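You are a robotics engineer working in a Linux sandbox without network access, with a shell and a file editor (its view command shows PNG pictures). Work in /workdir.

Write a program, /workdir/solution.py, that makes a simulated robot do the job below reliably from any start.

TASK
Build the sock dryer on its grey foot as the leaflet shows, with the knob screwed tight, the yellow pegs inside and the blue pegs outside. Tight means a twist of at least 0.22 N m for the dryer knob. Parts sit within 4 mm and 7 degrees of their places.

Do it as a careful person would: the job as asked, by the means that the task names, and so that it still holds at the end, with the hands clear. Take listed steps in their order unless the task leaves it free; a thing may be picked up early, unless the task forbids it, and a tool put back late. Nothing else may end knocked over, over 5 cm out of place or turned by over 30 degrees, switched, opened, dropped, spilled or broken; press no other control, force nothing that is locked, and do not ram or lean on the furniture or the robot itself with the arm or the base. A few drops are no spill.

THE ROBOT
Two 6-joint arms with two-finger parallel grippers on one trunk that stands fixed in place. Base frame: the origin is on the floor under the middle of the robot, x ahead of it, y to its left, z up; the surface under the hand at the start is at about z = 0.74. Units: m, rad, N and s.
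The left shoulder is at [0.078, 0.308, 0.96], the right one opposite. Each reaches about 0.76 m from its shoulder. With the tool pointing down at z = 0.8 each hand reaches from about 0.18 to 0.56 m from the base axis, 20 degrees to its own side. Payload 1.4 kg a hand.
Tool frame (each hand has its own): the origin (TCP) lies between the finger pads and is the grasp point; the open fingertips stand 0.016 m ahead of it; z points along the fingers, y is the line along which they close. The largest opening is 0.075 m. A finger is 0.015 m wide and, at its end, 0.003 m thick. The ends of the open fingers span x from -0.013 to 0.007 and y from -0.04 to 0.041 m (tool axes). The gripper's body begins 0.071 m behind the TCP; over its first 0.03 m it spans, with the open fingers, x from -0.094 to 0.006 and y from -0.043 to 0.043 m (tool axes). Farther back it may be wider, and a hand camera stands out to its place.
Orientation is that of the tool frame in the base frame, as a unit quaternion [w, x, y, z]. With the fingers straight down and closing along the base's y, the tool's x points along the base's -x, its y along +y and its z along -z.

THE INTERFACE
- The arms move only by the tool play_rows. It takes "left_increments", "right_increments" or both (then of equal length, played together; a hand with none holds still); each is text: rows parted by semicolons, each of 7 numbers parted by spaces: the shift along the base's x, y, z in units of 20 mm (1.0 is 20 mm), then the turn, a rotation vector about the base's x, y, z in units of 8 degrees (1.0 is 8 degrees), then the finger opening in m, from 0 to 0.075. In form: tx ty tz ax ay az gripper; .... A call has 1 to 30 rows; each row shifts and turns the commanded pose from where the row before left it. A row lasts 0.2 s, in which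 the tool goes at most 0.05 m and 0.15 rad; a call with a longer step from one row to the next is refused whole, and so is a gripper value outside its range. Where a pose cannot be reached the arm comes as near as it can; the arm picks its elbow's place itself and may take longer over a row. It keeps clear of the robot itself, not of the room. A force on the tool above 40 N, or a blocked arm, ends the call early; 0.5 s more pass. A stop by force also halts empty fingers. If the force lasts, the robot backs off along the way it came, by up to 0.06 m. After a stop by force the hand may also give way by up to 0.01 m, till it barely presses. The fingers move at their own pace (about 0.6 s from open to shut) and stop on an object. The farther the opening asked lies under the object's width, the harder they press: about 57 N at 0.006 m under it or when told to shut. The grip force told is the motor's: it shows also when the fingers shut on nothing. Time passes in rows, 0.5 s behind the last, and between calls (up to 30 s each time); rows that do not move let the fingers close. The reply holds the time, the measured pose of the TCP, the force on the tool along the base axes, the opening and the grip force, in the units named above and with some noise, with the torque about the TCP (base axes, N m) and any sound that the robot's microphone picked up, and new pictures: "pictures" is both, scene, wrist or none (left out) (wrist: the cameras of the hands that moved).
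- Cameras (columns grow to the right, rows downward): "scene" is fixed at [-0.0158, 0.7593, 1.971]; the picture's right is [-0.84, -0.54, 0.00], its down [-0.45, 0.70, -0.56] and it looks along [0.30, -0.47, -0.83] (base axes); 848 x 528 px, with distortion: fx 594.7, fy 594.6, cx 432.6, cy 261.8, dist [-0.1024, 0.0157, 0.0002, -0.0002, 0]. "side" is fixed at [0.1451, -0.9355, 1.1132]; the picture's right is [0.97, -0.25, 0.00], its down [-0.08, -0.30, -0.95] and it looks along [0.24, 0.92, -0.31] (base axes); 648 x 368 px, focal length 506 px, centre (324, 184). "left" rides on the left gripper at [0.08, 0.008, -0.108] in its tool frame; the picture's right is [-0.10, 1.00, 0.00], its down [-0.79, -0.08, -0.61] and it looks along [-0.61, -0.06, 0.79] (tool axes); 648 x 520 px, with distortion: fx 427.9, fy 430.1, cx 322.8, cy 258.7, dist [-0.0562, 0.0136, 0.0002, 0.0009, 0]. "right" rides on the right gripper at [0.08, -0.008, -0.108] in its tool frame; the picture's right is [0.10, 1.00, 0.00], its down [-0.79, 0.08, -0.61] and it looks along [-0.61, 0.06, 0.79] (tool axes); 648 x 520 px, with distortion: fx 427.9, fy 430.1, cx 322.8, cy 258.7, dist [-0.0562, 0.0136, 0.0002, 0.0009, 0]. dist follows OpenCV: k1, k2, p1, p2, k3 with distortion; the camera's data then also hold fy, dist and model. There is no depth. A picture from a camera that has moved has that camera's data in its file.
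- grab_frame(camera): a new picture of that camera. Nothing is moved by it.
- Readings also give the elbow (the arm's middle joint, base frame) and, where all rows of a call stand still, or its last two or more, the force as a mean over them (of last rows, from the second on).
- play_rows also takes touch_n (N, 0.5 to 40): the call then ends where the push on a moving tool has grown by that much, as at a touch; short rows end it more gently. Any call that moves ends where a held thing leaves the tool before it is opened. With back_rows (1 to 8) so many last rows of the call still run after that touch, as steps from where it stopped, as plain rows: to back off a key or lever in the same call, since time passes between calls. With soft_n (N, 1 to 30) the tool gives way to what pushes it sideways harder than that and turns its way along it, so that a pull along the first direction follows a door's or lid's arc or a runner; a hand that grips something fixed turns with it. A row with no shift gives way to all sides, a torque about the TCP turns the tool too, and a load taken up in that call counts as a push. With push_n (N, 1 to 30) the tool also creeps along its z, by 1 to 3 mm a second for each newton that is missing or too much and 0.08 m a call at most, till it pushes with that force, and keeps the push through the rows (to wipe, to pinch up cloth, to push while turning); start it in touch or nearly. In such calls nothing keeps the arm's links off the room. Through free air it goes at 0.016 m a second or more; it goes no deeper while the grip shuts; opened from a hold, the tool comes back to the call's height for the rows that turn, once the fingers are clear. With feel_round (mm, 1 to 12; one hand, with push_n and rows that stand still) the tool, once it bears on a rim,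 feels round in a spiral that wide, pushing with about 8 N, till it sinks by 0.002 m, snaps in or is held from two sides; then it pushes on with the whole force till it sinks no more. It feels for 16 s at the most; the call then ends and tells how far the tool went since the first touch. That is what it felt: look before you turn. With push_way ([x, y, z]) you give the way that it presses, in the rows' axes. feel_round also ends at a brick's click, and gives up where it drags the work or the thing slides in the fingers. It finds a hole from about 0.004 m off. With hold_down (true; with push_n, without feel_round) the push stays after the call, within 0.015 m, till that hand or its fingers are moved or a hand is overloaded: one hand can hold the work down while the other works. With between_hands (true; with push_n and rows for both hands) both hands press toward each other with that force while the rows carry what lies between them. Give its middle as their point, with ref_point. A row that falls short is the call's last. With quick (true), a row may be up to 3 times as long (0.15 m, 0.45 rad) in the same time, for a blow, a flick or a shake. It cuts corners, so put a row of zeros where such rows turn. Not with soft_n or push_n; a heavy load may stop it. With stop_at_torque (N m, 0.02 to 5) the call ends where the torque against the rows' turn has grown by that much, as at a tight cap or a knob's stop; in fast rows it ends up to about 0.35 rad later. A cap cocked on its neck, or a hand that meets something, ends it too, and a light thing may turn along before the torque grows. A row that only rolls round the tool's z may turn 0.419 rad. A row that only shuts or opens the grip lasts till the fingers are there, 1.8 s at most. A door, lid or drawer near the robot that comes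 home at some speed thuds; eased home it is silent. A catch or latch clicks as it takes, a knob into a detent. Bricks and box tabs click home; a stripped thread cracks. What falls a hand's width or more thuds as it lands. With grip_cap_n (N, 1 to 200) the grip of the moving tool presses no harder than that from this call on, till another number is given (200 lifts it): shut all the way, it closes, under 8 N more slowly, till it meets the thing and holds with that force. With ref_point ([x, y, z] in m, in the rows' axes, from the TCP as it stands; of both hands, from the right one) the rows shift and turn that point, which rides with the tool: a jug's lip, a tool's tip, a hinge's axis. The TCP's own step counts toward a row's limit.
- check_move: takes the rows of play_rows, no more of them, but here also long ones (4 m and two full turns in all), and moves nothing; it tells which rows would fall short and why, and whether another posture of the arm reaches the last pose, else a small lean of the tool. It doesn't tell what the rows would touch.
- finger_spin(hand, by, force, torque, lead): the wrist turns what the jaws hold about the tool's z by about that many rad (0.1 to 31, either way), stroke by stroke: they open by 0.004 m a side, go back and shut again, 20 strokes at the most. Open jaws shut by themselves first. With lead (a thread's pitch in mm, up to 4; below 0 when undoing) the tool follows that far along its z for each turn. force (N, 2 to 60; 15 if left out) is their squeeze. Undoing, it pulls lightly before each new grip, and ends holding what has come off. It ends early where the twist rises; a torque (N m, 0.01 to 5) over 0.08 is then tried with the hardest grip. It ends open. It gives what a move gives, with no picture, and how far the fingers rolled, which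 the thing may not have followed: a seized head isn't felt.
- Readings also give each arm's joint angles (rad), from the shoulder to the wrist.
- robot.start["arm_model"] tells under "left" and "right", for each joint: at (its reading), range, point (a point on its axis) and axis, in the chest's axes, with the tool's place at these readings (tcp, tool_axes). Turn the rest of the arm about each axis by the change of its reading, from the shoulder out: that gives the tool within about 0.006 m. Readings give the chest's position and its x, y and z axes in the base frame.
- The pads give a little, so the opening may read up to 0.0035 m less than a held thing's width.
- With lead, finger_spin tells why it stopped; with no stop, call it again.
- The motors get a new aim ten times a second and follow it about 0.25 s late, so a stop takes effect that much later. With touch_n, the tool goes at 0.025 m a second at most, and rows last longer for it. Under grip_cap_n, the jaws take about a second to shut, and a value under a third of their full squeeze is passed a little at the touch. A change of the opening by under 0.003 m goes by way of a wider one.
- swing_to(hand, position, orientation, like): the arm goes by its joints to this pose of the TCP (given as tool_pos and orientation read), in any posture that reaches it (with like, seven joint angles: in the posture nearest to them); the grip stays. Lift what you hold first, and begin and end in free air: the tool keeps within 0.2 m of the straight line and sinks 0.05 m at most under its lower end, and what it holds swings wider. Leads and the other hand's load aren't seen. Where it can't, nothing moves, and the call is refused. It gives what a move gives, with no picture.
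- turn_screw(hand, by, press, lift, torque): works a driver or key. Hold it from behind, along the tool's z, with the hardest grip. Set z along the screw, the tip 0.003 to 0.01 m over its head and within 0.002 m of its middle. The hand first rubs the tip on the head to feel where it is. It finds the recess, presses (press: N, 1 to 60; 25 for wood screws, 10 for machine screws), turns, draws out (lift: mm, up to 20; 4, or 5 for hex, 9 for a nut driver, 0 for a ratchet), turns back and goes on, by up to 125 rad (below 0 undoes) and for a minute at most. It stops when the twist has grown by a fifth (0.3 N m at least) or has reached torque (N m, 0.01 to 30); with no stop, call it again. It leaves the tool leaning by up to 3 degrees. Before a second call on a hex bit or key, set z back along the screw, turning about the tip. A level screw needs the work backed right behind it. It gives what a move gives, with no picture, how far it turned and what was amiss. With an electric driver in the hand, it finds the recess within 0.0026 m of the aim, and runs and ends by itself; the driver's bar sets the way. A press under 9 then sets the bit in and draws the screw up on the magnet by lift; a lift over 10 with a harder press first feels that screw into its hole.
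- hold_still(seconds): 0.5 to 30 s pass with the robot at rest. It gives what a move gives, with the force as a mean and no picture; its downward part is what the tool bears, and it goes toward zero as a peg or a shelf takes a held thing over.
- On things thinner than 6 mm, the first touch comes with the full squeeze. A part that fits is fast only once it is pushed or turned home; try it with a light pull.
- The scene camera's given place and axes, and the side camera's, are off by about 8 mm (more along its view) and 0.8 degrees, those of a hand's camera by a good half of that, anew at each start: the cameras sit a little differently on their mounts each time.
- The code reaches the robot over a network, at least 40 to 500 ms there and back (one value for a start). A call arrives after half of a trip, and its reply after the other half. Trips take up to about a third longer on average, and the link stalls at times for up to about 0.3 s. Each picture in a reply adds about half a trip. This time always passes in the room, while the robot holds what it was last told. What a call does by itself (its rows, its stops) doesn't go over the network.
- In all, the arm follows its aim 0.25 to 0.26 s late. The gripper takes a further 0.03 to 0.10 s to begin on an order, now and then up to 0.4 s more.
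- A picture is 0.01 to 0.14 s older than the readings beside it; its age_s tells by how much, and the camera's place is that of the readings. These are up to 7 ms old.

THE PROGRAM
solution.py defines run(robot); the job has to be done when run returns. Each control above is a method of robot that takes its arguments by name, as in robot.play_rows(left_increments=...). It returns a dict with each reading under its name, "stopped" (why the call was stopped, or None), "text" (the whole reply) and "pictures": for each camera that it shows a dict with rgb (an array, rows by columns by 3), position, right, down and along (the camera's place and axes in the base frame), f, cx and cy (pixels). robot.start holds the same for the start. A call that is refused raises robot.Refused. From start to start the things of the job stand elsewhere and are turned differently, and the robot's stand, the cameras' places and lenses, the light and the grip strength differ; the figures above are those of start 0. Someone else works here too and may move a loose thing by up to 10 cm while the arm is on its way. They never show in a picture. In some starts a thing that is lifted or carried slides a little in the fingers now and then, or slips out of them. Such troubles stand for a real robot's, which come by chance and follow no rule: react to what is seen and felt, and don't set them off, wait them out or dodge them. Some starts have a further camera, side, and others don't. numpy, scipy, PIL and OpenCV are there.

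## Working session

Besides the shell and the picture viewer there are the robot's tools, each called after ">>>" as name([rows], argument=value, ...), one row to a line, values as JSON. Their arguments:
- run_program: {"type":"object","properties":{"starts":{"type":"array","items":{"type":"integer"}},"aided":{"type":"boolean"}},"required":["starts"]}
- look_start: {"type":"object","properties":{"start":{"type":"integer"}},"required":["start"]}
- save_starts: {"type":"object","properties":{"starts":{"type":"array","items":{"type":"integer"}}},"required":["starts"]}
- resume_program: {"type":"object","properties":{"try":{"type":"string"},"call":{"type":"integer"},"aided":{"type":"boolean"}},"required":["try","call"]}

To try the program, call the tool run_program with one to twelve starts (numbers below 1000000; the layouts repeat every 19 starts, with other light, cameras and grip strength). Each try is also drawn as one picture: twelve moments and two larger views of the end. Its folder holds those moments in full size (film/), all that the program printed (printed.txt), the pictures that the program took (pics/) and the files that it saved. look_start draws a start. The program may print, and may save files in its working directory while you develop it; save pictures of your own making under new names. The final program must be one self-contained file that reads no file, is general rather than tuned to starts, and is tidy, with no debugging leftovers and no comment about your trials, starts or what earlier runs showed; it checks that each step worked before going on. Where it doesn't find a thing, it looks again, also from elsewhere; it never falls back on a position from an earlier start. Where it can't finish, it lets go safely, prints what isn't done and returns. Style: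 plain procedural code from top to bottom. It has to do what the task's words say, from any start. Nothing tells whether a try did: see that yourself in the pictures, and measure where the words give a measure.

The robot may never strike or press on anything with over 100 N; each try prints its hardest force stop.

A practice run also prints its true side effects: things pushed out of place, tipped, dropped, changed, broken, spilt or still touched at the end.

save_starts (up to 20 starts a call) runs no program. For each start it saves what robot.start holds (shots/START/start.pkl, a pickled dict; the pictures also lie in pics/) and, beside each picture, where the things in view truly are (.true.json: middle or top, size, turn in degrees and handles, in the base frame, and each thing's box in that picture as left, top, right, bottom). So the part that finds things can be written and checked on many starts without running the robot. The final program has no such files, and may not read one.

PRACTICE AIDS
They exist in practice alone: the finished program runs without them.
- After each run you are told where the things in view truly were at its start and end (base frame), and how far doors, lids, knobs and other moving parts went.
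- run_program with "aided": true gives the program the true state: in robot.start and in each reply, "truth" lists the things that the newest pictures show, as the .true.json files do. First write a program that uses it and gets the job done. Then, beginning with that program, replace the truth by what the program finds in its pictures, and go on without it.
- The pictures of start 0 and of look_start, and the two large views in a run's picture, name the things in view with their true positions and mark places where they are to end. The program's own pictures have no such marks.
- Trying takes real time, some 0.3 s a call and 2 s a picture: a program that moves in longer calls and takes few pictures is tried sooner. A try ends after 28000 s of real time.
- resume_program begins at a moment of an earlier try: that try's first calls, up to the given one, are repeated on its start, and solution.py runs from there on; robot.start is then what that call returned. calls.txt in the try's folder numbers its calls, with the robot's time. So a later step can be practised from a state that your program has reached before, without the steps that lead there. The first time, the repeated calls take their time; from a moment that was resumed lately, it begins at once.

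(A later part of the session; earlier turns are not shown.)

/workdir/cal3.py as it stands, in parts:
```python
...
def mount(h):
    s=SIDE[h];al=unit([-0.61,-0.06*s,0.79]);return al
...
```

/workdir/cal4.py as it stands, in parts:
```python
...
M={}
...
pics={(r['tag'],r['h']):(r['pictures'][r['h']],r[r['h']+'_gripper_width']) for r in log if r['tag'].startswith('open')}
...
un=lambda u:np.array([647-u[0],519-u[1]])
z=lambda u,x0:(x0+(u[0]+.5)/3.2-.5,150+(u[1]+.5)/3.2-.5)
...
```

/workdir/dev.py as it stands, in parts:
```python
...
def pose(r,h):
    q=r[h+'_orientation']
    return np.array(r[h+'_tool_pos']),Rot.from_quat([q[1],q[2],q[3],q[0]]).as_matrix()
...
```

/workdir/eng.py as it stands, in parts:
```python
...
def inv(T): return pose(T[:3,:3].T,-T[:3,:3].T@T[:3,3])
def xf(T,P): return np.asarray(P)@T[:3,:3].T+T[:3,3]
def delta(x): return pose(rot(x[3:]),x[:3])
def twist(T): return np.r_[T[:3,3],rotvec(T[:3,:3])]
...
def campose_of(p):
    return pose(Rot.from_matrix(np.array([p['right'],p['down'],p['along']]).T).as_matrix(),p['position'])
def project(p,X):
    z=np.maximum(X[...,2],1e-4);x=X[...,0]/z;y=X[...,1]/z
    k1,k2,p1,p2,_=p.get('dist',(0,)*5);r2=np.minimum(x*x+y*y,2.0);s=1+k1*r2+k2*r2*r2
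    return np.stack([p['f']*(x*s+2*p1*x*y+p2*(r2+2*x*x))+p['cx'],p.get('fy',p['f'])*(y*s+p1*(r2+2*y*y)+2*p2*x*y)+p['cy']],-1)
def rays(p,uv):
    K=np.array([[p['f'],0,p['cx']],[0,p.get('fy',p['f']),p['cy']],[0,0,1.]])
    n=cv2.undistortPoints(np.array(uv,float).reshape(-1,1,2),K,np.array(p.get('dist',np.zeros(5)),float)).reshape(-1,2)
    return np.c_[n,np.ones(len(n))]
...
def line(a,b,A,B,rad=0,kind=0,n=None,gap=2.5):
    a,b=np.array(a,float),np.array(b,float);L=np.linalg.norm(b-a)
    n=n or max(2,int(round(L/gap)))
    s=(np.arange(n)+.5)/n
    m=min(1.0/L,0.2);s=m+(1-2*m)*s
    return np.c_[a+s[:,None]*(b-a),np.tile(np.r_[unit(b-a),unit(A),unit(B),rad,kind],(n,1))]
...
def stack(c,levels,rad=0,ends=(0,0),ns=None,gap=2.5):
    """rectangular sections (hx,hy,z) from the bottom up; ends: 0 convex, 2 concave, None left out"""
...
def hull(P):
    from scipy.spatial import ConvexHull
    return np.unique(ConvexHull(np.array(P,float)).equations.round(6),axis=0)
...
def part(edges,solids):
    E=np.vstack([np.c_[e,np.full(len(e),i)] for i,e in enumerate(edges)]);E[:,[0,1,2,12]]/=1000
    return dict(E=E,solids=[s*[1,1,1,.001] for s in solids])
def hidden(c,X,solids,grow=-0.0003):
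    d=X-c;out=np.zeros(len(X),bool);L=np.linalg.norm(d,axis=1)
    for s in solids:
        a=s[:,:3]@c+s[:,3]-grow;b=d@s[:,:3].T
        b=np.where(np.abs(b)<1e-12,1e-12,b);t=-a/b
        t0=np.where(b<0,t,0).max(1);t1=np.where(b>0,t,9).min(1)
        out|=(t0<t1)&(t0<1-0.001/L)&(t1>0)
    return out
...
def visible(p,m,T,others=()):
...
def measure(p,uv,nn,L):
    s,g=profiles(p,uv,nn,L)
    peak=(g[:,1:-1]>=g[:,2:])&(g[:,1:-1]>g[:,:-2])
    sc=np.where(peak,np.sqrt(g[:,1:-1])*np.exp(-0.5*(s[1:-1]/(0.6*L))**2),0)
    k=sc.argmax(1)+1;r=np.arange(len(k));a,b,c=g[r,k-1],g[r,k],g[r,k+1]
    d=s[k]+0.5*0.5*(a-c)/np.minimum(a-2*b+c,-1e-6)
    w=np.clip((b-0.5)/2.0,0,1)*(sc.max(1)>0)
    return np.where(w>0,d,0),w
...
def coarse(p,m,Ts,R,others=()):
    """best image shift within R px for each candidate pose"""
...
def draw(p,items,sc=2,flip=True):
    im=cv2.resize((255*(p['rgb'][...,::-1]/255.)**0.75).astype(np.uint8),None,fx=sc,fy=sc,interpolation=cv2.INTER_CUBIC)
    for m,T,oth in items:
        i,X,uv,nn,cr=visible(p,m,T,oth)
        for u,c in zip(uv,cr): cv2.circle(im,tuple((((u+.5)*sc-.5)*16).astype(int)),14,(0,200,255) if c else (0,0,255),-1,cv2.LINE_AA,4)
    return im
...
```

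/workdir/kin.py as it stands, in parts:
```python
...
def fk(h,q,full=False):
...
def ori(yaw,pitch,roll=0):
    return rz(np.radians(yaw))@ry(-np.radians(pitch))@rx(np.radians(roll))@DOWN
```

```bash
cd /workdir; cat >> cal4.py <<'E'
p,w=pics['open55','left'];T0=inv(M['left'])@pose(p=[-.0043,.0013,-.006]);Ti=inv(T0);c=Ti[:3,3]
def hit(u,ax,val):
    d=Ti[:3,:3]@rays(p,un(u))[0];return (c+d*(val-c[ax])/d[ax])*1000
s15=lambda u:((u[0]+.5)/1.5-.5,(u[1]+.5)/1.5-.5)
d={}
for i,u in enumerate([z((680,430),200),s15((668,343)),s15((853,135))]):
    P=hit(u,0,.0065);d['x%d'%i],d['t%d'%i],d['z%d'%i]=P[0],-P[1]-27.5,P[2]
for i,u in enumerate([z((654,430),200),z((635,355),200),s15((595,300)),s15((595,100))]):
    P=hit(u,1,-.0275);d['xb%d'%i],d['tb%d'%i],d['zb%d'%i]=P[0],0,P[2]
print({k:round(float(v),1) for k,v in d.items()})
def finger(w,d):
    ed=[];N=[1,0,0]
    for k in(1,-1):
        P=lambda n:[d['x'+n],k*(w/2+d['t'+n]),d['z'+n]]
        ed+=[line(P(a),P(b),N,N,n=n) for a,b,n in(('1','2',20),('0','1',14),('0','b0',3),('b0','b1',5),('b1','b2',10),('b2','b3',10))]
    return part(ed,[])
groups=[[h,[pics[k] for k in pics if k[1]==h and pics[k][1]>.01]] for h in SIDE]+[[h,[(s['pictures'][h],s[h+'_gripper_width'])]] for s in starts for h in SIDE]
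for g in groups:
    h=g[0];p,w=g[1][0];m=finger(w*1000,d);T0=inv(M[h])
    sc,T=coarse(p,m,[pose(p=[0,0,z])@T0 for z in np.arange(-.016,.0161,.001)],40)
    x,info=fit(twist(M[h]@T),lambda x:[(p,m,T0@delta(x),())],lambda x:twist(T0@delta(x)@M[h])/[.006,.006,.008,.008,.008,.008])
    g.append(twist(T0@delta(x)@M[h]))
keys=list(d);n=len(keys);d0=dict(d)
for L in(5,4,3,3,2,2,2,2,2,2):
    N=n+6*len(groups);H=np.zeros((N,N));gr=np.zeros(N);rs=[]
    for gi,(h,ps,x) in enumerate(groups):
        T=delta(x)@inv(M[h])
        for p,w in ps:
            m=finger(w*1000,d);i,X,uv,nn,cr=visible(p,m,T);dd,ww=measure(p,uv,nn,L);ww=ww/(1+(dd/(.3*L))**2)**2*(4 if gi<2 else 1)
            J=np.zeros((len(i),N));f=lambda X,T:((project(p,xf(T,X))-uv)*nn).sum(1)
            for k,key in enumerate(keys): J[:,k]=f(finger(w*1000,{**d,key:d[key]+1e-3})['E'][i,:3],T)/1e-3
            for k in range(6): J[:,n+6*gi+k]=f(X,delta(x+np.eye(6)[k]*1e-6)@inv(M[h]))/1e-6
            H+=J.T@(J*ww[:,None]);gr+=J.T@(ww*dd);rs.append(dd)
    pr=np.r_[[5.]*n,np.tile([.003,.003,.004,.005,.005,.005],len(groups))]**-2.
    dx=np.linalg.solve(H+np.diag(pr),gr-pr*np.r_[[d[k]-d0[k] for k in keys],np.ravel([g[2] for g in groups])])
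    for k,v in zip(keys,dx): d[k]+=v
    for gi,g in enumerate(groups): g[2]=g[2]+dx[n+6*gi:n+6*gi+6]
print({k:round(float(v),2) for k,v in d.items()});print('good',np.array([(np.abs(r)<.7).mean() for r in rs]))
X=np.array([g[2] for g in groups])*1000;print(X[:12],X.mean(0),X.std(0))
pickle.dump((d,groups[0][2],groups[1][2],M),open('cal4.pkl','wb'))
ims=[draw(g[1][k][0],[(finger(g[1][k][1]*1000,d),delta(g[2])@inv(M[g[0]]),())],1)[::-1,::-1][:360] for g,k in((groups[0],1),(groups[1],3),(groups[9],0))]
cv2.imwrite('v/a.png',np.hstack(ims))
E
python cal4.py | tail -19
```

```text
knee [  6.21   6.18 -20.92   1.47] [ 1.15  1.73 -1.04  0.52 -0.45 -0.74 -0.   -1.07  0.36 -0.45  0.01]
tipi [2.17 0.16 9.98 1.33] [ 0.03 -0.2   0.06  0.19 -0.08 -0.39 -0.02  0.39  0.01]
b0 [-25.63   5.75  33.32   0.  ] [ 0.06  0.82 -0.06 -0.8   0.  ]
{'x0': 6.5, 't0': 2.9, 'z0': 16.2, 'x1': 6.5, 't1': 8.1, 'z1': -10.7, 'x2': 6.5, 't2': 25.9, 'z2': -52.8, 'xb0': 6.8, 'tb0': 0.0, 'zb0': 15.4, 'xb1': -3.0, 'tb1': 0.0, 'zb1': 15.4, 'xb2': -16.3, 'tb2': 0.0, 'zb2': -0.5, 'xb3': -38.4, 'tb3': 0.0, 'zb3': -35.2}
{'x0': 5.73, 't0': 2.6, 'z0': 16.13, 'x1': 5.94, 't1': 7.43, 'z1': -11.63, 'x2': 6.16, 't2': 24.68, 'z2': -53.31, 'xb0': 5.21, 'tb0': -0.0, 'zb0': 15.59, 'xb1': -5.13, 'tb1': 0.01, 'zb1': 15.62, 'xb2': -17.66, 'tb2': -0.03, 'zb2': 1.51, 'xb3': -45.11, 'tb3': 1.85, 'zb3': -29.0}
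good [0.99 0.95 0.99 0.98 0.99 0.95 0.98 0.98 0.99 0.96 0.97 0.98 0.98 0.96 0.99 0.98 0.98 0.99 1.   0.98 0.99 0.98 0.99 0.98 0.98 0.98 0.99 0.99 0.99 0.98 0.98 0.99 0.97 0.98 0.98 0.98 0.99 0.99 0.95
 0.97 0.98 0.96 0.99 0.98 0.95 0.98]
[[ 1.9   4.96 -3.85 -5.45 -1.67 -1.32]
 [-0.34 -0.35  0.88  8.51 -6.06 -8.38]
 [ 1.33 -0.11  4.21 -5.8  -1.49 -0.52]
 [ 0.91  2.03 -3.35 -3.63 -1.66  4.12]
 [-4.47  0.22  2.71  2.42  2.24  4.57]
 [ 2.84 -2.45  3.63 -1.77  0.3  -0.06]
 [ 1.71  5.05 -4.06 -4.16 -0.38 -1.74]
 [-0.53 -0.59  0.85  6.73 -4.8  -8.41]
 [-3.39 -3.21  4.09 -1.77  2.63  2.88]
 [ 1.97 -2.6   7.35  4.98  3.28  3.79]
 [-0.34  1.74 -3.01 -2.27  0.13  3.59]
 [-0.38 -0.87 -9.5  -1.84 -1.   -8.86]] [-0.11  0.07  0.24 -0.    0.11  0.12] [2.23 2.82 4.87 3.77 2.69 4.88]
```

View /workdir/v/a.png

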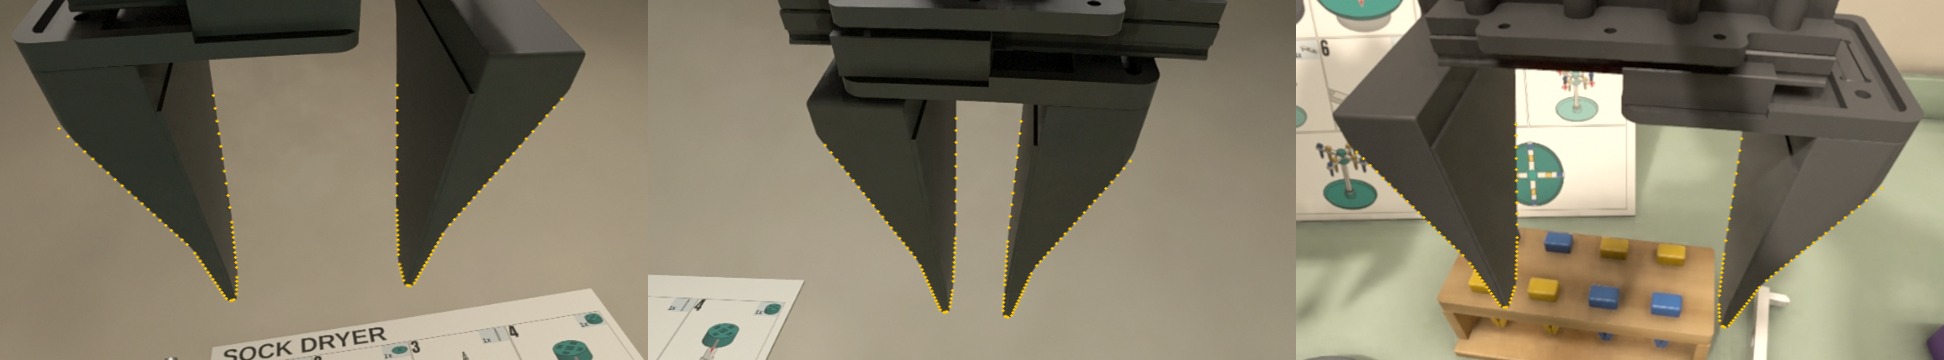

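```bash
cd /workdir
python - <<'E'
import cv2,numpy as np,pickle
from models import *
log=pickle.load(open('runs/005_start2/log.pkl','rb'));ims=[]
def crop(im,c,r,s):
    im=(255*(im/255.)**0.7).astype(np.uint8);im=np.pad(im,((100,100),(100,100),(0,0)))
    x,y=int(c[0])+100,int(c[1])+100
    return cv2.resize(im[y-r[1]:y+r[1],x-r[0]:x+r[0]][::-1,::-1,::-1],None,fx=s,fy=s,interpolation=cv2.INTER_CUBIC)
for r in log:
    if r['tag'].startswith('knob'):
        p=r['pictures']['left'];t=[t for t in r['truth'] if 'knob' in t['name']];print(t[:1] if r['tag']=='knob0' else '')
        if not t: continue
        ims.append(crop(p['rgb'],project(p,xf(inv(campose_of(p)),t[0]['centre'])),(80,70),3))
a=np.hstack(ims)
log=pickle.load(open('runs/007_start2/log.pkl','rb'));ims=[]
for r in log:
    if r['tag'] in('g2','g3','pb1'): ims.append(crop(r['pictures']['right']['rgb'],(322,135),(60,95),4))
b=np.hstack(ims);W=max(a.shape[1],b.shape[1])
cv2.imwrite('v/a.png',np.vstack([np.pad(x,((0,0),(0,W-x.shape[1]),(0,0))) for x in(a,b)]))
E
```

```text
Traceback (most recent call last):
  File "<stdin>", line 10, in <module>
KeyError: 'truth'
```

View /workdir/v/a.png

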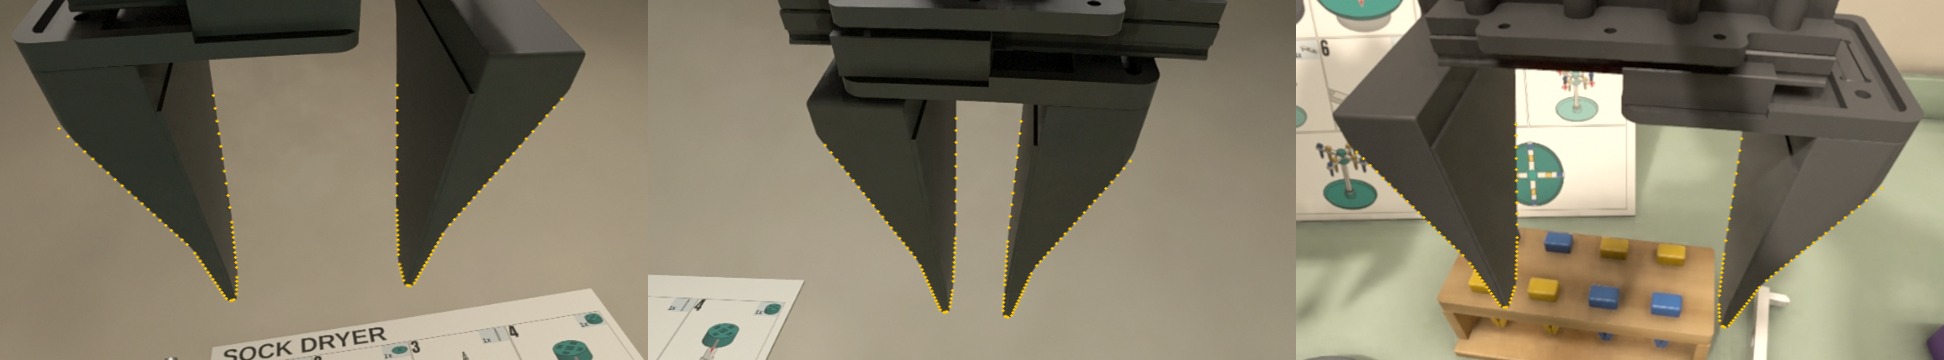

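```bash
cd /workdir; cat > util.py <<'E'
from models import *
import pickle
np.set_printoptions(precision=2,suppress=True,linewidth=200)
def crop(im,c,r,s):
    im=(255*(im/255.)**0.7).astype(np.uint8);im=np.pad(im,((200,200),(200,200),(0,0)))
    x,y=int(c[0])+200,int(c[1])+200
    return cv2.resize(im[y-r[1]:y+r[1],x-r[0]:x+r[0]][::-1,::-1,::-1],None,fx=s,fy=s,interpolation=cv2.INTER_CUBIC)
def rows(*R,out='v/a.png'):
    R=[np.hstack([np.pad(x,((0,max(y.shape[0] for y in r)-x.shape[0]),(0,0),(0,0))) for x in r]) for r in R];W=max(r.shape[1] for r in R)
    cv2.imwrite(out,np.vstack([np.pad(x,((0,0),(0,W-x.shape[1]),(0,0))) for x in R]))
E
python - <<'E'
from util import *
log=pickle.load(open('runs/005_start2/log.pkl','rb'));a=[];b=[]
for r in log:
    if r['tag'].startswith('knob'):
        p=r['pictures']['left'];h=cv2.cvtColor(p['rgb'],cv2.COLOR_RGB2HSV);m=(h[...,0]>78)&(h[...,0]<100)&(h[...,1]>140)
        n,l,s,c=cv2.connectedComponentsWithStats(m.astype(np.uint8));k=[i for i in range(1,n) if s[i,4]>1000];k=min(k,key=lambda i:np.linalg.norm(c[i]-[322,180]));print(c[k])
        a.append(crop(p['rgb'],c[k],(80,70),3))
log=pickle.load(open('runs/007_start2/log.pkl','rb'))
for r in log:
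    if r['tag'] in('g2','g3','pb1'): b.append(crop(r['pictures']['right']['rgb'],(322,150),(60,100),4))
rows(a,b)
E
```

```text
Traceback (most recent call last):
  File "<stdin>", line 6, in <module>
ValueError: min() iterable argument is empty
```

View /workdir/v/a.png

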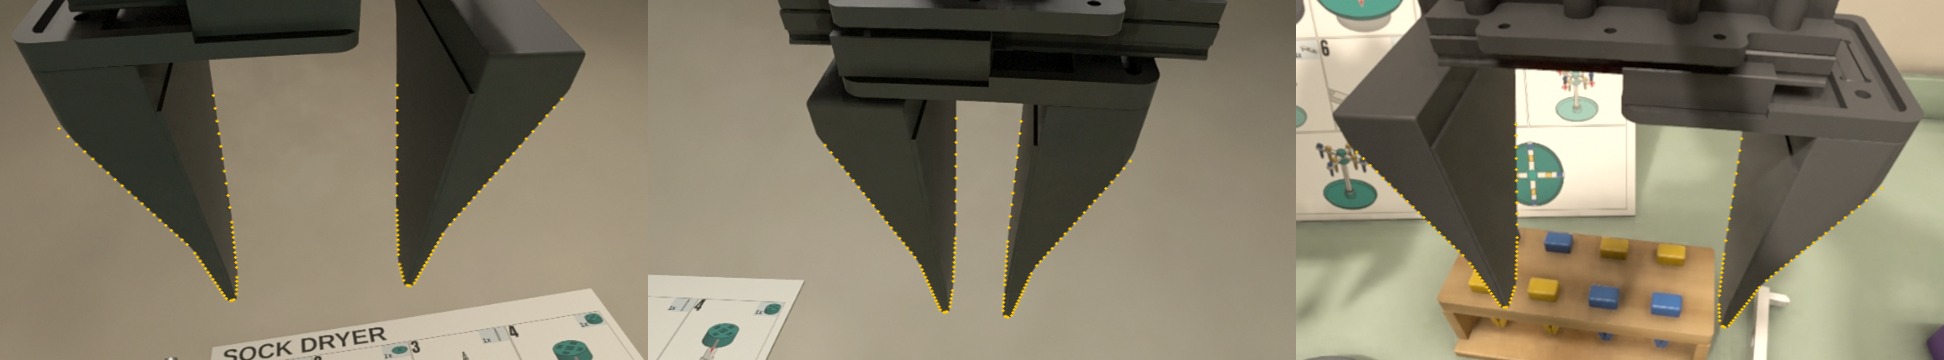

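```bash
cd /workdir; echo "import os
if os.path.exists('v/a.png'): os.remove('v/a.png')" >> util.py
python - <<'E'
from util import *
log=pickle.load(open('runs/005_start2/log.pkl','rb'));a=[];b=[]
for r in log:
    if r['tag'].startswith('knob'):
        p=r['pictures']['left'];h=cv2.cvtColor(p['rgb'],cv2.COLOR_RGB2HSV);m=(h[...,0]>70)&(h[...,0]<100)&(h[...,1]>110)
        n,l,s,c=cv2.connectedComponentsWithStats(m.astype(np.uint8));k=[i for i in range(1,n) if s[i,4]>300];k=min(k,key=lambda i:np.linalg.norm(c[i]-[322,180]));print(c[k],s[k])
        a.append(crop(p['rgb'],c[k],(80,70),3))
log=pickle.load(open('runs/007_start2/log.pkl','rb'))
for r in log:
    if r['tag'] in('g2','g3','pb1'): b.append(crop(r['pictures']['right']['rgb'],(322,150),(60,100),4))
rows(a,b)
E
```

```text
[325.72 161.65] [ 286  131   82   64 3956]
[330.23 201.05] [ 289  174   90   64 3723]
[339.33 178.72] [ 294  156   95   53 3455]
```

View /workdir/v/a.png

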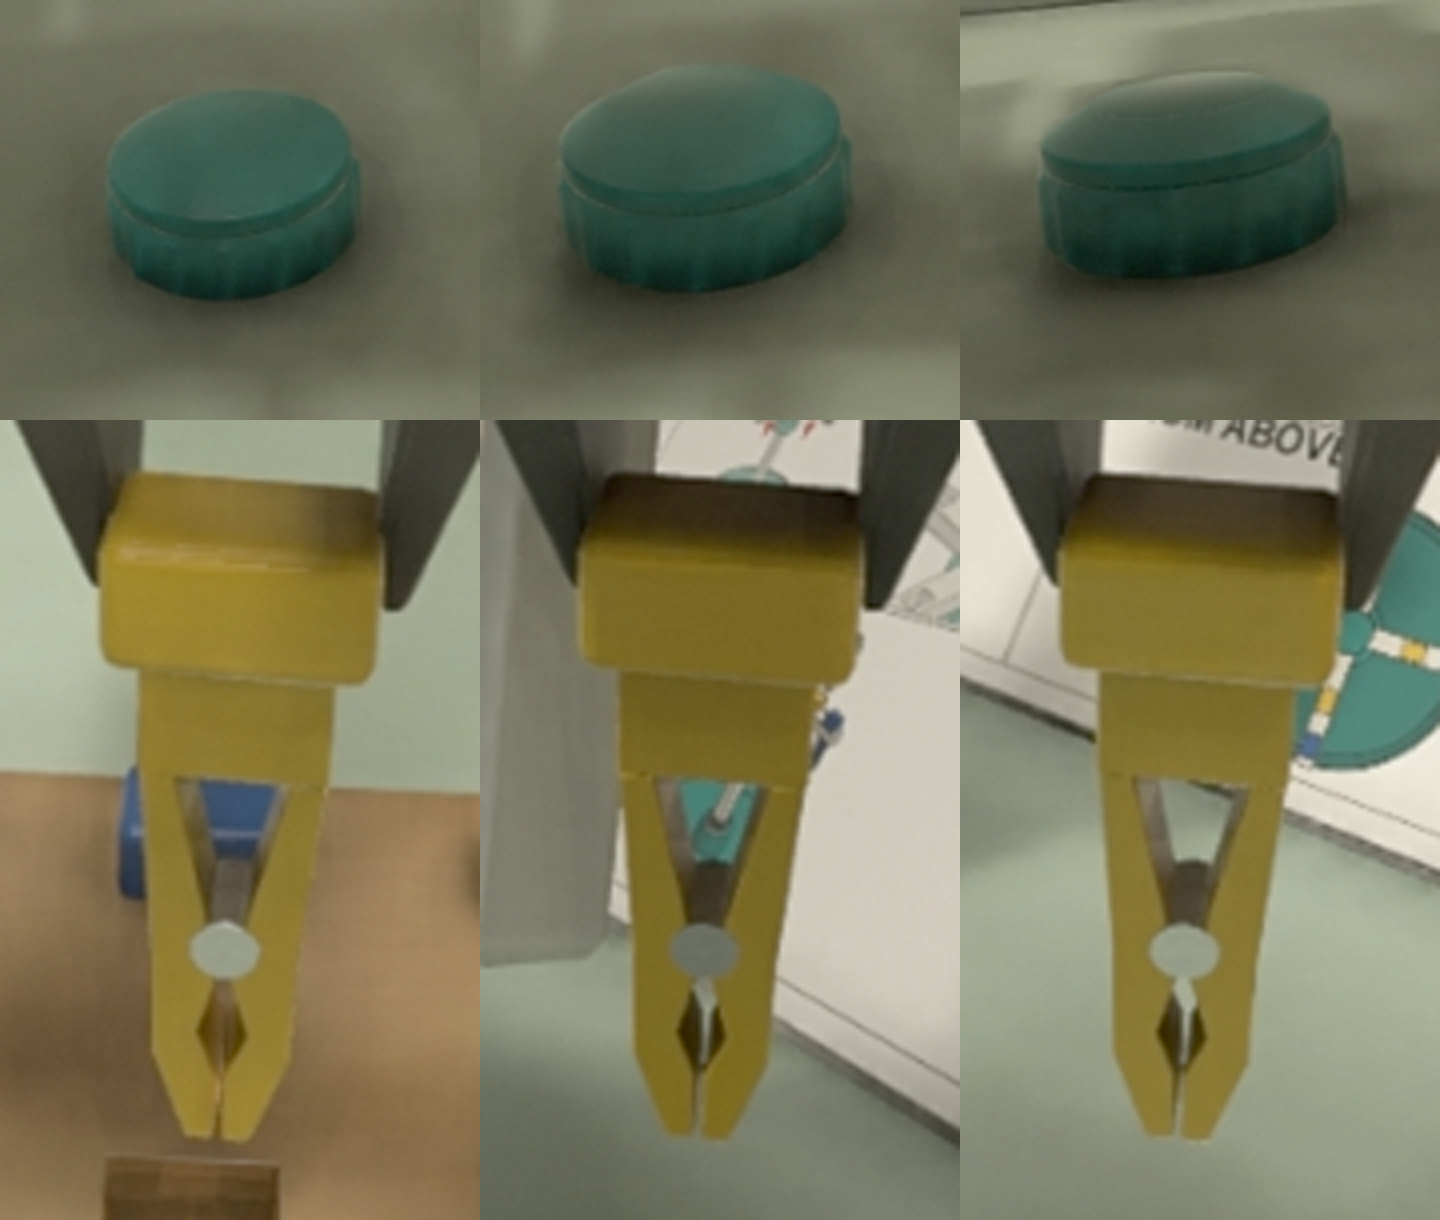

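```bash
mkdir -p /workdir/src; cd /workdir; cat > src/10_geom.py <<'E'
"""Builds the sock dryer: dish, post, hub, arms, knob, yellow pegs, blue pegs.

Parts are found with the hand cameras by fitting edge models to the pictures.
Poses are 4x4 matrices in the base frame, in metres; the part drawings are in millimetres.
"""
import itertools

import cv2
import numpy as np
from scipy.spatial import ConvexHull

cv2.setNumThreads(1)

TABLE = 0.74
MM = 0.001
DEG = np.pi / 180
UP = np.array([0, 0, 1.0])
EYE = np.eye(4)


class Trouble(Exception):
    """A step did not work out; the caller may try it another way."""


# ---------------------------------------------------------------- poses

def norm(v):
    return np.linalg.norm(v, axis=-1)


def unit(v):
    v = np.asarray(v, float)
    return v / np.maximum(norm(v), 1e-12)[..., None]


def shift(x, y=None, z=None):
    p = np.asarray(x, float) if y is None else np.stack(np.broadcast_arrays(x, y, z), -1)
    T = np.zeros(p.shape[:-1] + (4, 4)) + EYE
    T[..., :3, 3] = p
    return T


def turn(axis, angle):
    T = np.zeros(np.shape(angle) + (4, 4)) + EYE
    i, j = (axis + 1) % 3, (axis + 2) % 3
    T[..., i, i] = T[..., j, j] = np.cos(angle)
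    T[..., j, i] = np.sin(angle)
    T[..., i, j] = -np.sin(angle)
    return T


def frame(x_axis, y_axis, z_axis, origin):
    T = np.eye(4)
    T[:3] = np.array([x_axis, y_axis, z_axis, origin]).T
    return T


def inv(T):
    out = np.zeros(T.shape) + EYE
    out[..., :3, :3] = np.swapaxes(T[..., :3, :3], -1, -2)
    out[..., :3, 3:] = -out[..., :3, :3] @ T[..., :3, 3:]
    return out


def carry(T, points):
    """Points given in the frame T, in T's parent frame."""
    points = np.asarray(points, float)
    origin = T[..., None, :3, 3] if points.ndim > 1 else T[..., :3, 3]
    return points @ np.swapaxes(T[..., :3, :3], -1, -2) + origin


def delta(x):
    """The pose with the shift x[:3] and the rotation vector x[3:]."""
    T = np.eye(4)
    T[:3, :3] = cv2.Rodrigues(np.array(x[3:6], float))[0]
    T[:3, 3] = x[:3]
    return T


def twist(T):
    """The reverse of delta."""
    R = T[:3, :3]
    v = 0.5 * np.array([R[2, 1] - R[1, 2], R[0, 2] - R[2, 0], R[1, 0] - R[0, 1]])
    sine, cosine = norm(v), 0.5 * (np.trace(R) - 1)
    if cosine < -0.9:
        return np.r_[T[:3, 3], cv2.Rodrigues(np.ascontiguousarray(R))[0].ravel()]
    return np.r_[T[:3, 3], v * (np.arctan2(sine, cosine) / sine if sine > 1e-9 else 1)]


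def blend(A, B, share):
    """The pose that lies this share of the way from A to B."""
    return A @ delta(share * twist(inv(A) @ B))


def heading(T):
    return np.arctan2(T[1, 0], T[0, 0])


def wrap(angle, period=2 * np.pi):
    return (angle + period / 2) % period - period / 2


def pointing(position, yaw, lean):
    """A tool pose with the fingers down, leaning toward the direction yaw."""
    return shift(position) @ turn(2, yaw) @ turn(1, np.pi - np.asarray(lean))


# ---------------------------------------------------------------- the robot's arms

SIDE = {'left': 1, 'right': -1}
OTHER = {'left': 'right', 'right': 'left'}
LOWEST = np.array([-2.583, -1.536, 0.035, -1.536, 0.035, -2.059])
HIGHEST = np.array([3.019, 2.059, 3.054, 1.536, 3.107, 2.059])
WRIST_TO_TCP = shift(0.0444, 0, 0.1661)


def shoulder(hand):
    return np.array([0.06, 0.3 * SIDE[hand], 0.96])


def links(hand, q):
    """Frames of the upper arm, forearm, wrist link and tool at the joint angles q."""
    s = SIDE[hand]
    upper = shift(shoulder(hand)) @ turn(2, -s * q[..., 0]) @ shift([0.02, 0, 0]) @ turn(1, q[..., 1])
    fore = upper @ shift([0, 0, 0.264]) @ turn(1, q[..., 2])
    wrist = fore @ shift([-0.06, 0, 0.245]) @ turn(1, q[..., 3])
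    tool = wrist @ shift([0, 0, 0.0741]) @ turn(0, -s * (q[..., 4] - np.pi / 2)) @ turn(2, -s * q[..., 5])
    return upper, fore, wrist, tool @ WRIST_TO_TCP


def joints(hand, T):
    """Joint angles for the tool poses T; NaN where the arm is too short."""
    s = SIDE[hand]
    w = carry(T, -WRIST_TO_TCP[:3, 3]) - shoulder(hand)
    swing = np.arctan2(w[..., 1], w[..., 0])
    L = turn(2, -swing) @ T
    pitch = np.arctan2(L[..., 0, 2], L[..., 2, 2]) % (2 * np.pi)
    tilt = -np.arcsin(np.clip(L[..., 1, 2], -1, 1))
    M = turn(0, -tilt) @ turn(1, -pitch) @ L
    u = np.hypot(w[..., 0], w[..., 1]) - 0.02 - 0.0741 * np.sin(pitch)
    v = w[..., 2] - 0.0741 * np.cos(pitch)
    a, b = 0.264, np.hypot(0.245, 0.06)
    cosine = (u * u + v * v - a * a - b * b) / (2 * a * b)
    bend = np.arccos(np.where(np.abs(cosine) < 1, cosine, np.nan))
    q2 = np.arctan2(u, v) - np.arctan2(b * np.sin(bend), a + b * cosine)
    q3 = bend + np.arctan2(0.06, 0.245)
    roll = np.arctan2(M[..., 1, 0], M[..., 0, 0])
    return np.stack([-s * swing, q2, q3, pitch - q2 - q3, np.pi / 2 - s * tilt, -s * roll], -1)


def slack(q):
    """How far the joints are from their limits and from a stretched or folded arm, in rad."""
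    room = np.minimum(q - LOWEST, HIGHEST - q).min(-1)
    room = np.minimum(room, np.minimum(0.5 * (q[..., 2] - 0.55), 1.3 - np.abs(q[..., 4] - np.pi / 2)))
    return np.nan_to_num(room, nan=-9)
E
cat > src/20_move.py <<'E'


# ---------------------------------------------------------------- moving the hands

OPEN = 0.075
STICTION = np.array([4.5, 9.0, 8.0, 7.0, 7.0, 6.5]) * 1e-3
CAMERA_MOUNT = {'left': delta([0.0797, 0.0078, -0.1070, -0.4966, -0.5471, 1.6008]),
                'right': delta([0.0799, -0.0076, -0.1077, -0.5338, -0.4835, 1.4153])}

STATE = {}   # the robot and its last reply
HANDS = {}   # for each hand: readings, last command, calibration, what it holds
PARTS = {}   # for each part: kind, pose, where it is


def read_pose(reply, hand):
    w, *v = reply[hand + '_orientation']
    return delta(np.r_[reply[hand + '_tool_pos'], 2 * np.arctan2(norm(v), w) * unit(v)])


def tool_at(hand, q, errors=None):
    """Where the tool truly is when the joints read q."""
    errors = HANDS[hand]['errors'] if errors is None else errors
    return links(hand, q + errors[:6])[3] @ delta(errors[6:])


def joints_for(hand, T):
    """What the joints read when the tool truly is at T."""
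    errors = HANDS[hand]['errors']
    return joints(hand, T @ inv(delta(errors[6:]))) - errors[:6]


def tool(hand):
    return tool_at(hand, HANDS[hand]['q'])


def take_reply(reply):
    STATE['reply'] = reply
    for hand, H in HANDS.items():
        q = joints(hand, read_pose(reply, hand))
        H['q'] = q if np.isfinite(q).all() else np.delete(reply[hand + '_joint angles'], 2)
        H['width'] = reply[hand + '_gripper_width']
        if H['holds']:
            PARTS[H['holds']]['T'] = tool(hand) @ H['grasp']


def set_up(robot):
    STATE.clear()
    PARTS.clear()
    STATE['robot'] = robot
    for hand in SIDE:
        HANDS[hand] = dict(sent=read_pose(robot.start, hand), sag=np.array([1, -2.5, -2.5, 0, 1, 1]) * 1e-3,
                           errors=np.zeros(12), mount=CAMERA_MOUNT[hand], opening=OPEN, holds=None)
    take_reply(robot.start)


def commands(hand, path, idle):
    """Poses to command so that the sticky joints follow the path, and each joint's last direction."""
    H = HANDS[hand]
    lead = np.zeros(6) if idle else (joints(hand, H['sent']) - H['q'] - H['sag']) / STICTION
    lead = np.clip(np.nan_to_num(lead), -1, 1)
    aims = []
    for before, q in zip([H['q'], *path], path):
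        lead = np.clip(lead + (q - before) / 1e-3, -1, 1)
        aims.append(q + H['sag'] + STICTION * lead)
    return links(hand, np.clip(aims, LOWEST + 0.005, HIGHEST - 0.005))[3], lead


def rows_between(poses, openings):
    steps = [np.r_[b[:3, 3] - a[:3, 3], twist(b @ inv(a))[3:]] for a, b in zip(poses, poses[1:])]
    return np.c_[np.array(steps) / np.repeat([0.02, 8 * DEG], 3), openings]


def send(poses, **options):
    """Plays the commanded poses of one or both hands; returns why the robot stopped, or None."""
    tables = {h: rows_between([HANDS[h]['sent'], *P], [HANDS[h]['opening']] * len(P)) for h, P in poses.items()}
    size = np.max([np.maximum(norm(t[:, :3]) / 2.4, norm(t[:, 3:6]) / 1.05) for t in tables.values()], 0)
    pieces = size.astype(int) + 1
    for t in tables.values():
        t[:, :6] /= pieces[:, None]
    tables = {h: np.repeat(t, pieces, 0) for h, t in tables.items()}
    for first in range(0, pieces.sum(), 30):
        rows = {h + '_increments': ';'.join(' '.join('%.5f' % v for v in row) for row in t[first:first + 30])
                for h, t in tables.items()}
        reply = STATE['robot'].play_rows(pictures='none', **rows, **options)
        take_reply(reply)
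        if reply['stopped']:
            for hand in poses:
                HANDS[hand]['sent'] = read_pose(reply, hand)
            return reply['stopped']
    for hand, P in poses.items():
        HANDS[hand]['sent'] = P[-1]
    return None


def follow(paths, free=True, **options):
    """Follows joint paths, one row a point. In free air it learns how far the joints sag."""
    count = max(len(path) for path in paths.values())
    plans = {h: commands(h, [*path, *[path[-1]] * (count - len(path))], False) for h, path in paths.items()}
    stopped = send({h: plan[0] for h, plan in plans.items()}, **options)
    if free and not stopped:
        for hand, (_, lead) in plans.items():
            miss = np.clip(paths[hand][-1] - HANDS[hand]['q'], -0.015, 0.015)
            HANDS[hand]['sag'] = np.clip(HANDS[hand]['sag'] + 0.5 * miss * (np.abs(lead) > 0.9), -0.035, 0.035)
    return stopped


def paced(hand, corners, step=0.035):
    """A joint path through the corners, in rows that start and end gently."""
    corners = np.array(corners)
    fine = np.vstack([np.linspace(a, b, 8, endpoint=False) for a, b in zip(corners, corners[1:])] + [corners[-1]])
    moves = rows_between(links(hand, fine)[3], np.zeros(len(fine) - 1))
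    cost = np.max([norm(moves[:, :3]) * 0.02 / step, norm(moves[:, 3:6]) * 1.15,
                   np.abs(np.diff(fine, axis=0)).max(1) / 0.16], 0)
    clock = np.r_[0, np.cumsum(cost + 1e-9)]
    rows = int(clock[-1]) + 3
    speed = np.minimum(np.minimum(np.arange(rows) + 1, 0.6 * (rows - np.arange(rows))), 2.0)
    times = np.cumsum(speed) / speed.sum() * clock[-1]
    return np.array([np.interp(times, clock, fine[:, j]) for j in range(6)]).T


def straight(hand, goal, start=None, step=0.01):
    """Joint angles along the straight line to the goal."""
    start = tool(hand) if start is None else start
    way = twist(inv(start) @ goal)
    count = int(max(norm(way[:3]) / step, norm(way[3:]) / 0.08)) + 1
    return joints_for(hand, np.array([start @ delta(way * s) for s in np.linspace(0, 1, count + 1)]))


def slide_to(hand, goal, step=0.012, free=True):
    """Moves the tool along a straight line."""
    path = straight(hand, goal)
    if slack(path[1:]).min() < -0.02:
        raise Trouble('out of reach')
    return follow({hand: paced(hand, path, step)}, free)


def settle(hand, goal, within=0.7 * MM, tip=(0, 0, 0), tries=4):
    """Nudges the tool till the point tip (tool frame) is where the goal puts it."""
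    for _ in range(tries):
        now = tool(hand)
        if norm(carry(now, tip) - carry(goal, tip)) < within and norm(twist(inv(now) @ goal)[3:]) < 0.6 * DEG:
            return
        path = straight(hand, goal, step=0.004)[1:]
        if slack(path).min() < -0.02:
            raise Trouble('out of reach')
        if follow({hand: [*path, path[-1]]}):
            return


def relax(hand, opening=None):
    """Takes the arm's push off whatever it touches; then sets the fingers, if an opening is given."""
    rest = commands(hand, [HANDS[hand]['q']], True)[0]
    send({hand: rest})
    if opening is not None:
        fingers(hand, opening)


def fingers(hand, opening, **options):
    HANDS[hand]['opening'] = float(np.clip(opening, 0, OPEN))
    send({hand: [HANDS[hand]['sent']]}, **options)
E
cat > build.py <<'E'
import glob,sys
src=''.join(open(f).read() for f in sorted(glob.glob('/workdir/src/[0-9]*.py')))
open('/workdir/core.py','w').write(src)
extra=''.join('\n'+open(f).read() for f in sys.argv[1:])
open('/workdir/solution.py','w').write(src+extra)
print(len(src.splitlines()),'lines')
E
python build.py; cat > cover.py <<'E'
from core import *
import pickle,kin
np.set_printoptions(precision=3,suppress=True,linewidth=200)
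q=np.array([.2,.1,1.7,1.1,1.4,.3]);T=links('right',q)[3];print(T[:3,3],kin.fk('right',q)[0],joints('right',T),np.abs(pointing([0,0,0],.3,.2)[:3,:3]-kin.ori(.3/DEG,.2/DEG)).max())
from eng import project,hidden,hull
p=pickle.load(open('shots/2/start.pkl','rb'))['pictures']['left']
def grip(w):
    F=[(5.7,0,16),(5.7,2.6,16),(-5.1,0,16),(-5.1,2.6,16),(6,7.4,-11.6),(-29,7.4,-11.6),(6.2,0,-56),(6.2,26,-56),(-58,0,-56),(-58,26,-56)]
    return [hull([(x/1e3,k*(w/2+t/1e3),z/1e3) for x,t,z in F]) for k in(1,-1)]+[hull([(x,y,z) for x in(-.094,.01) for y in(-.08,.08) for z in(-.054,-.09)])]
plate=[hull([(x,y,z) for x in(-.2,.14) for y in(-.45,.45) for z in(.86,.89)])]
X,Y=np.meshgrid(np.arange(.1,.75,.02),np.arange(.62,-.63,-.02),indexing='ij');P=np.c_[X.ravel(),Y.ravel(),0*X.ravel()+.75]
V=[(.29,.36,1.0,25,0),(.29,.17,1.0,-30,-2),(.36,.16,.97,-15,14),(.42,.30,1.05,0,22),(.36,.42,.98,5,12),(.21,.42,.94,70,0)]
n=np.zeros(len(P),int)
for h,s in SIDE.items():
    for x,y,z,yaw,l in V:
        T=pointing([x,y*s,z],yaw*s*DEG,l*DEG);C=T@CAMERA_MOUNT[h]
        if s==1:print(slack(joints(h,T)).round(2),C[:3,3])
        Xc=carry(inv(C),P);uv=project(p,Xc);ok=(Xc[:,2]>0)&(uv>25).all(1)&(uv<[623,495]).all(1)&(norm(Xc)<.6)
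        ok&=~hidden(CAMERA_MOUNT[h][:3,3],carry(inv(T),P),grip(.075),.004)&~hidden(C[:3,3],P,plate);n+=ok
for r,x in zip(n.reshape(X.shape)[::-1],X[::-1,0]): print('%.2f'%x,''.join(str(v) if v else '.' for v in r))
E
python cover.py
```

```text
315 lines
[ 0.359 -0.197  0.987] [ 0.359 -0.197  0.987] [0.2 0.1 1.7 1.1 1.4 0.3] 3.0531133177191805e-16
0.14 [0.214 0.333 1.107]
0.1 [0.228 0.215 1.11 ]
0.47 [0.262 0.194 1.055]
0.31 [0.306 0.308 1.119]
0.39 [0.259 0.419 1.068]
0.37 [0.175 0.348 1.047]
0.74 ...111122222333211111112211111121111112211111112333222221111...
0.72 ....12222222333311111112222212222211222211111113333222222211...
0.70 ...122222222333331111112222232222233222211111123333222222221...
0.68 ..11222222223333311111123223333233332232111111333332222222211..
0.66 11112222222233333211111433223334333223342111123333322222222111.
0.64 111112222222433333111234443223444322344432111333334222222211111
0.62 .1112222223344333321223444322444442334443221233334333222222111.
0.60 .1111323333334333322234444422344422244444322233334333332232111.
0.58 1.11144333333433334324444333324442334444443343333433333343111.1
0.56 111224443333343334435455443333342333344554534433343333344421111
0.54 112112333233344444455555543333343333345555554444343332333211211
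0.52 111222333222234333365555544434324434445555563333432223333222111
0.50 111222333322234333454444433555343555334444454333432223333222111
0.48 111122333332224333444444434444444444434444444333422233333221111
0.46 111112233333234434444444433444444444334444444433422333332211111
0.44 111112233333333344444344433344444443334443444443333333332211111
0.42 111111233333343333344434433334444433334434443333343333332111111
0.40 211111123333344333333333433333444333333333333333443333321111112
0.38 221....1222333443333322232333334333332322233333443332221....112
0.36 22221..1222222232222222221133332333311222222222322222221..12222
0.34 222222112222222212233222211123323321112222332212222222211222222
0.32 2222222222222221112333222222232.2322222223332111222222222222222
0.30 222222222222222111122222222222222222222222222111222222222222222
0.28 2222222222222211...112222222222222222222221....1122222222222222
0.26 22222222222221.......122222222222222222221.......12222222222222
0.24 1222222222111..........12222222222222221..........1112222222221
0.22 1122222111111...........122222222222221...........1111122222211
0.20 .11221111111..............22222222222..............11111112211.
0.18 .....1111111...............12222222................1111111.....
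0.16 .....111111..................22222..................111111.....
0.14 ....1111111...................121...................1111111....
0.12 ..11111111...........................................11111111..
0.10 1111.......................................................1111
```

```bash
cd /workdir; cat > x_survey.py <<'E'
import pickle,time
def run(robot):
    set_up(robot);log=[dict(robot.start)];rng=np.random.default_rng(0);errs=[]
    V=[(.23,.38,.96,-70,0),(.29,.17,1.0,-30,-2),(.36,.16,.97,-15,14),(.42,.30,1.05,0,22),(.36,.42,.98,5,12),(.21,.42,.94,70,0),(.24,.22,.96,70,0)]
    for x,y,z,yaw,l in V:
        G={h:pointing([x,y*s,z],yaw*s*DEG,l*DEG) for h,s in SIDE.items()}
        st=follow({h:paced(h,straight(h,G[h])) for h in SIDE})
        if st: print(st)
        for h in SIDE:
            r=robot.grab_frame(camera=h);log.append(dict(r,q={k:HANDS[k]['q'] for k in SIDE}))
        for h in SIDE:
            for rep in range(2):
                goal=G[h] if rep==0 else shift(rng.normal(0,.0015,3))@G[h]
                e=[tool(h)[:3,3]-goal[:3,3]]
                for i in range(3):
                    settle(h,goal,0,tries=1);e.append(tool(h)[:3,3]-goal[:3,3])
                errs.append(e)
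    print(list(r.keys()),r['text'][:200]);print((np.sqrt((np.array(errs)**2).mean(0))*1000).round(2).tolist())
    pickle.dump(log,open('log.pkl','wb'))
E
python build.py x_survey.py
```

```text
315 lines
```

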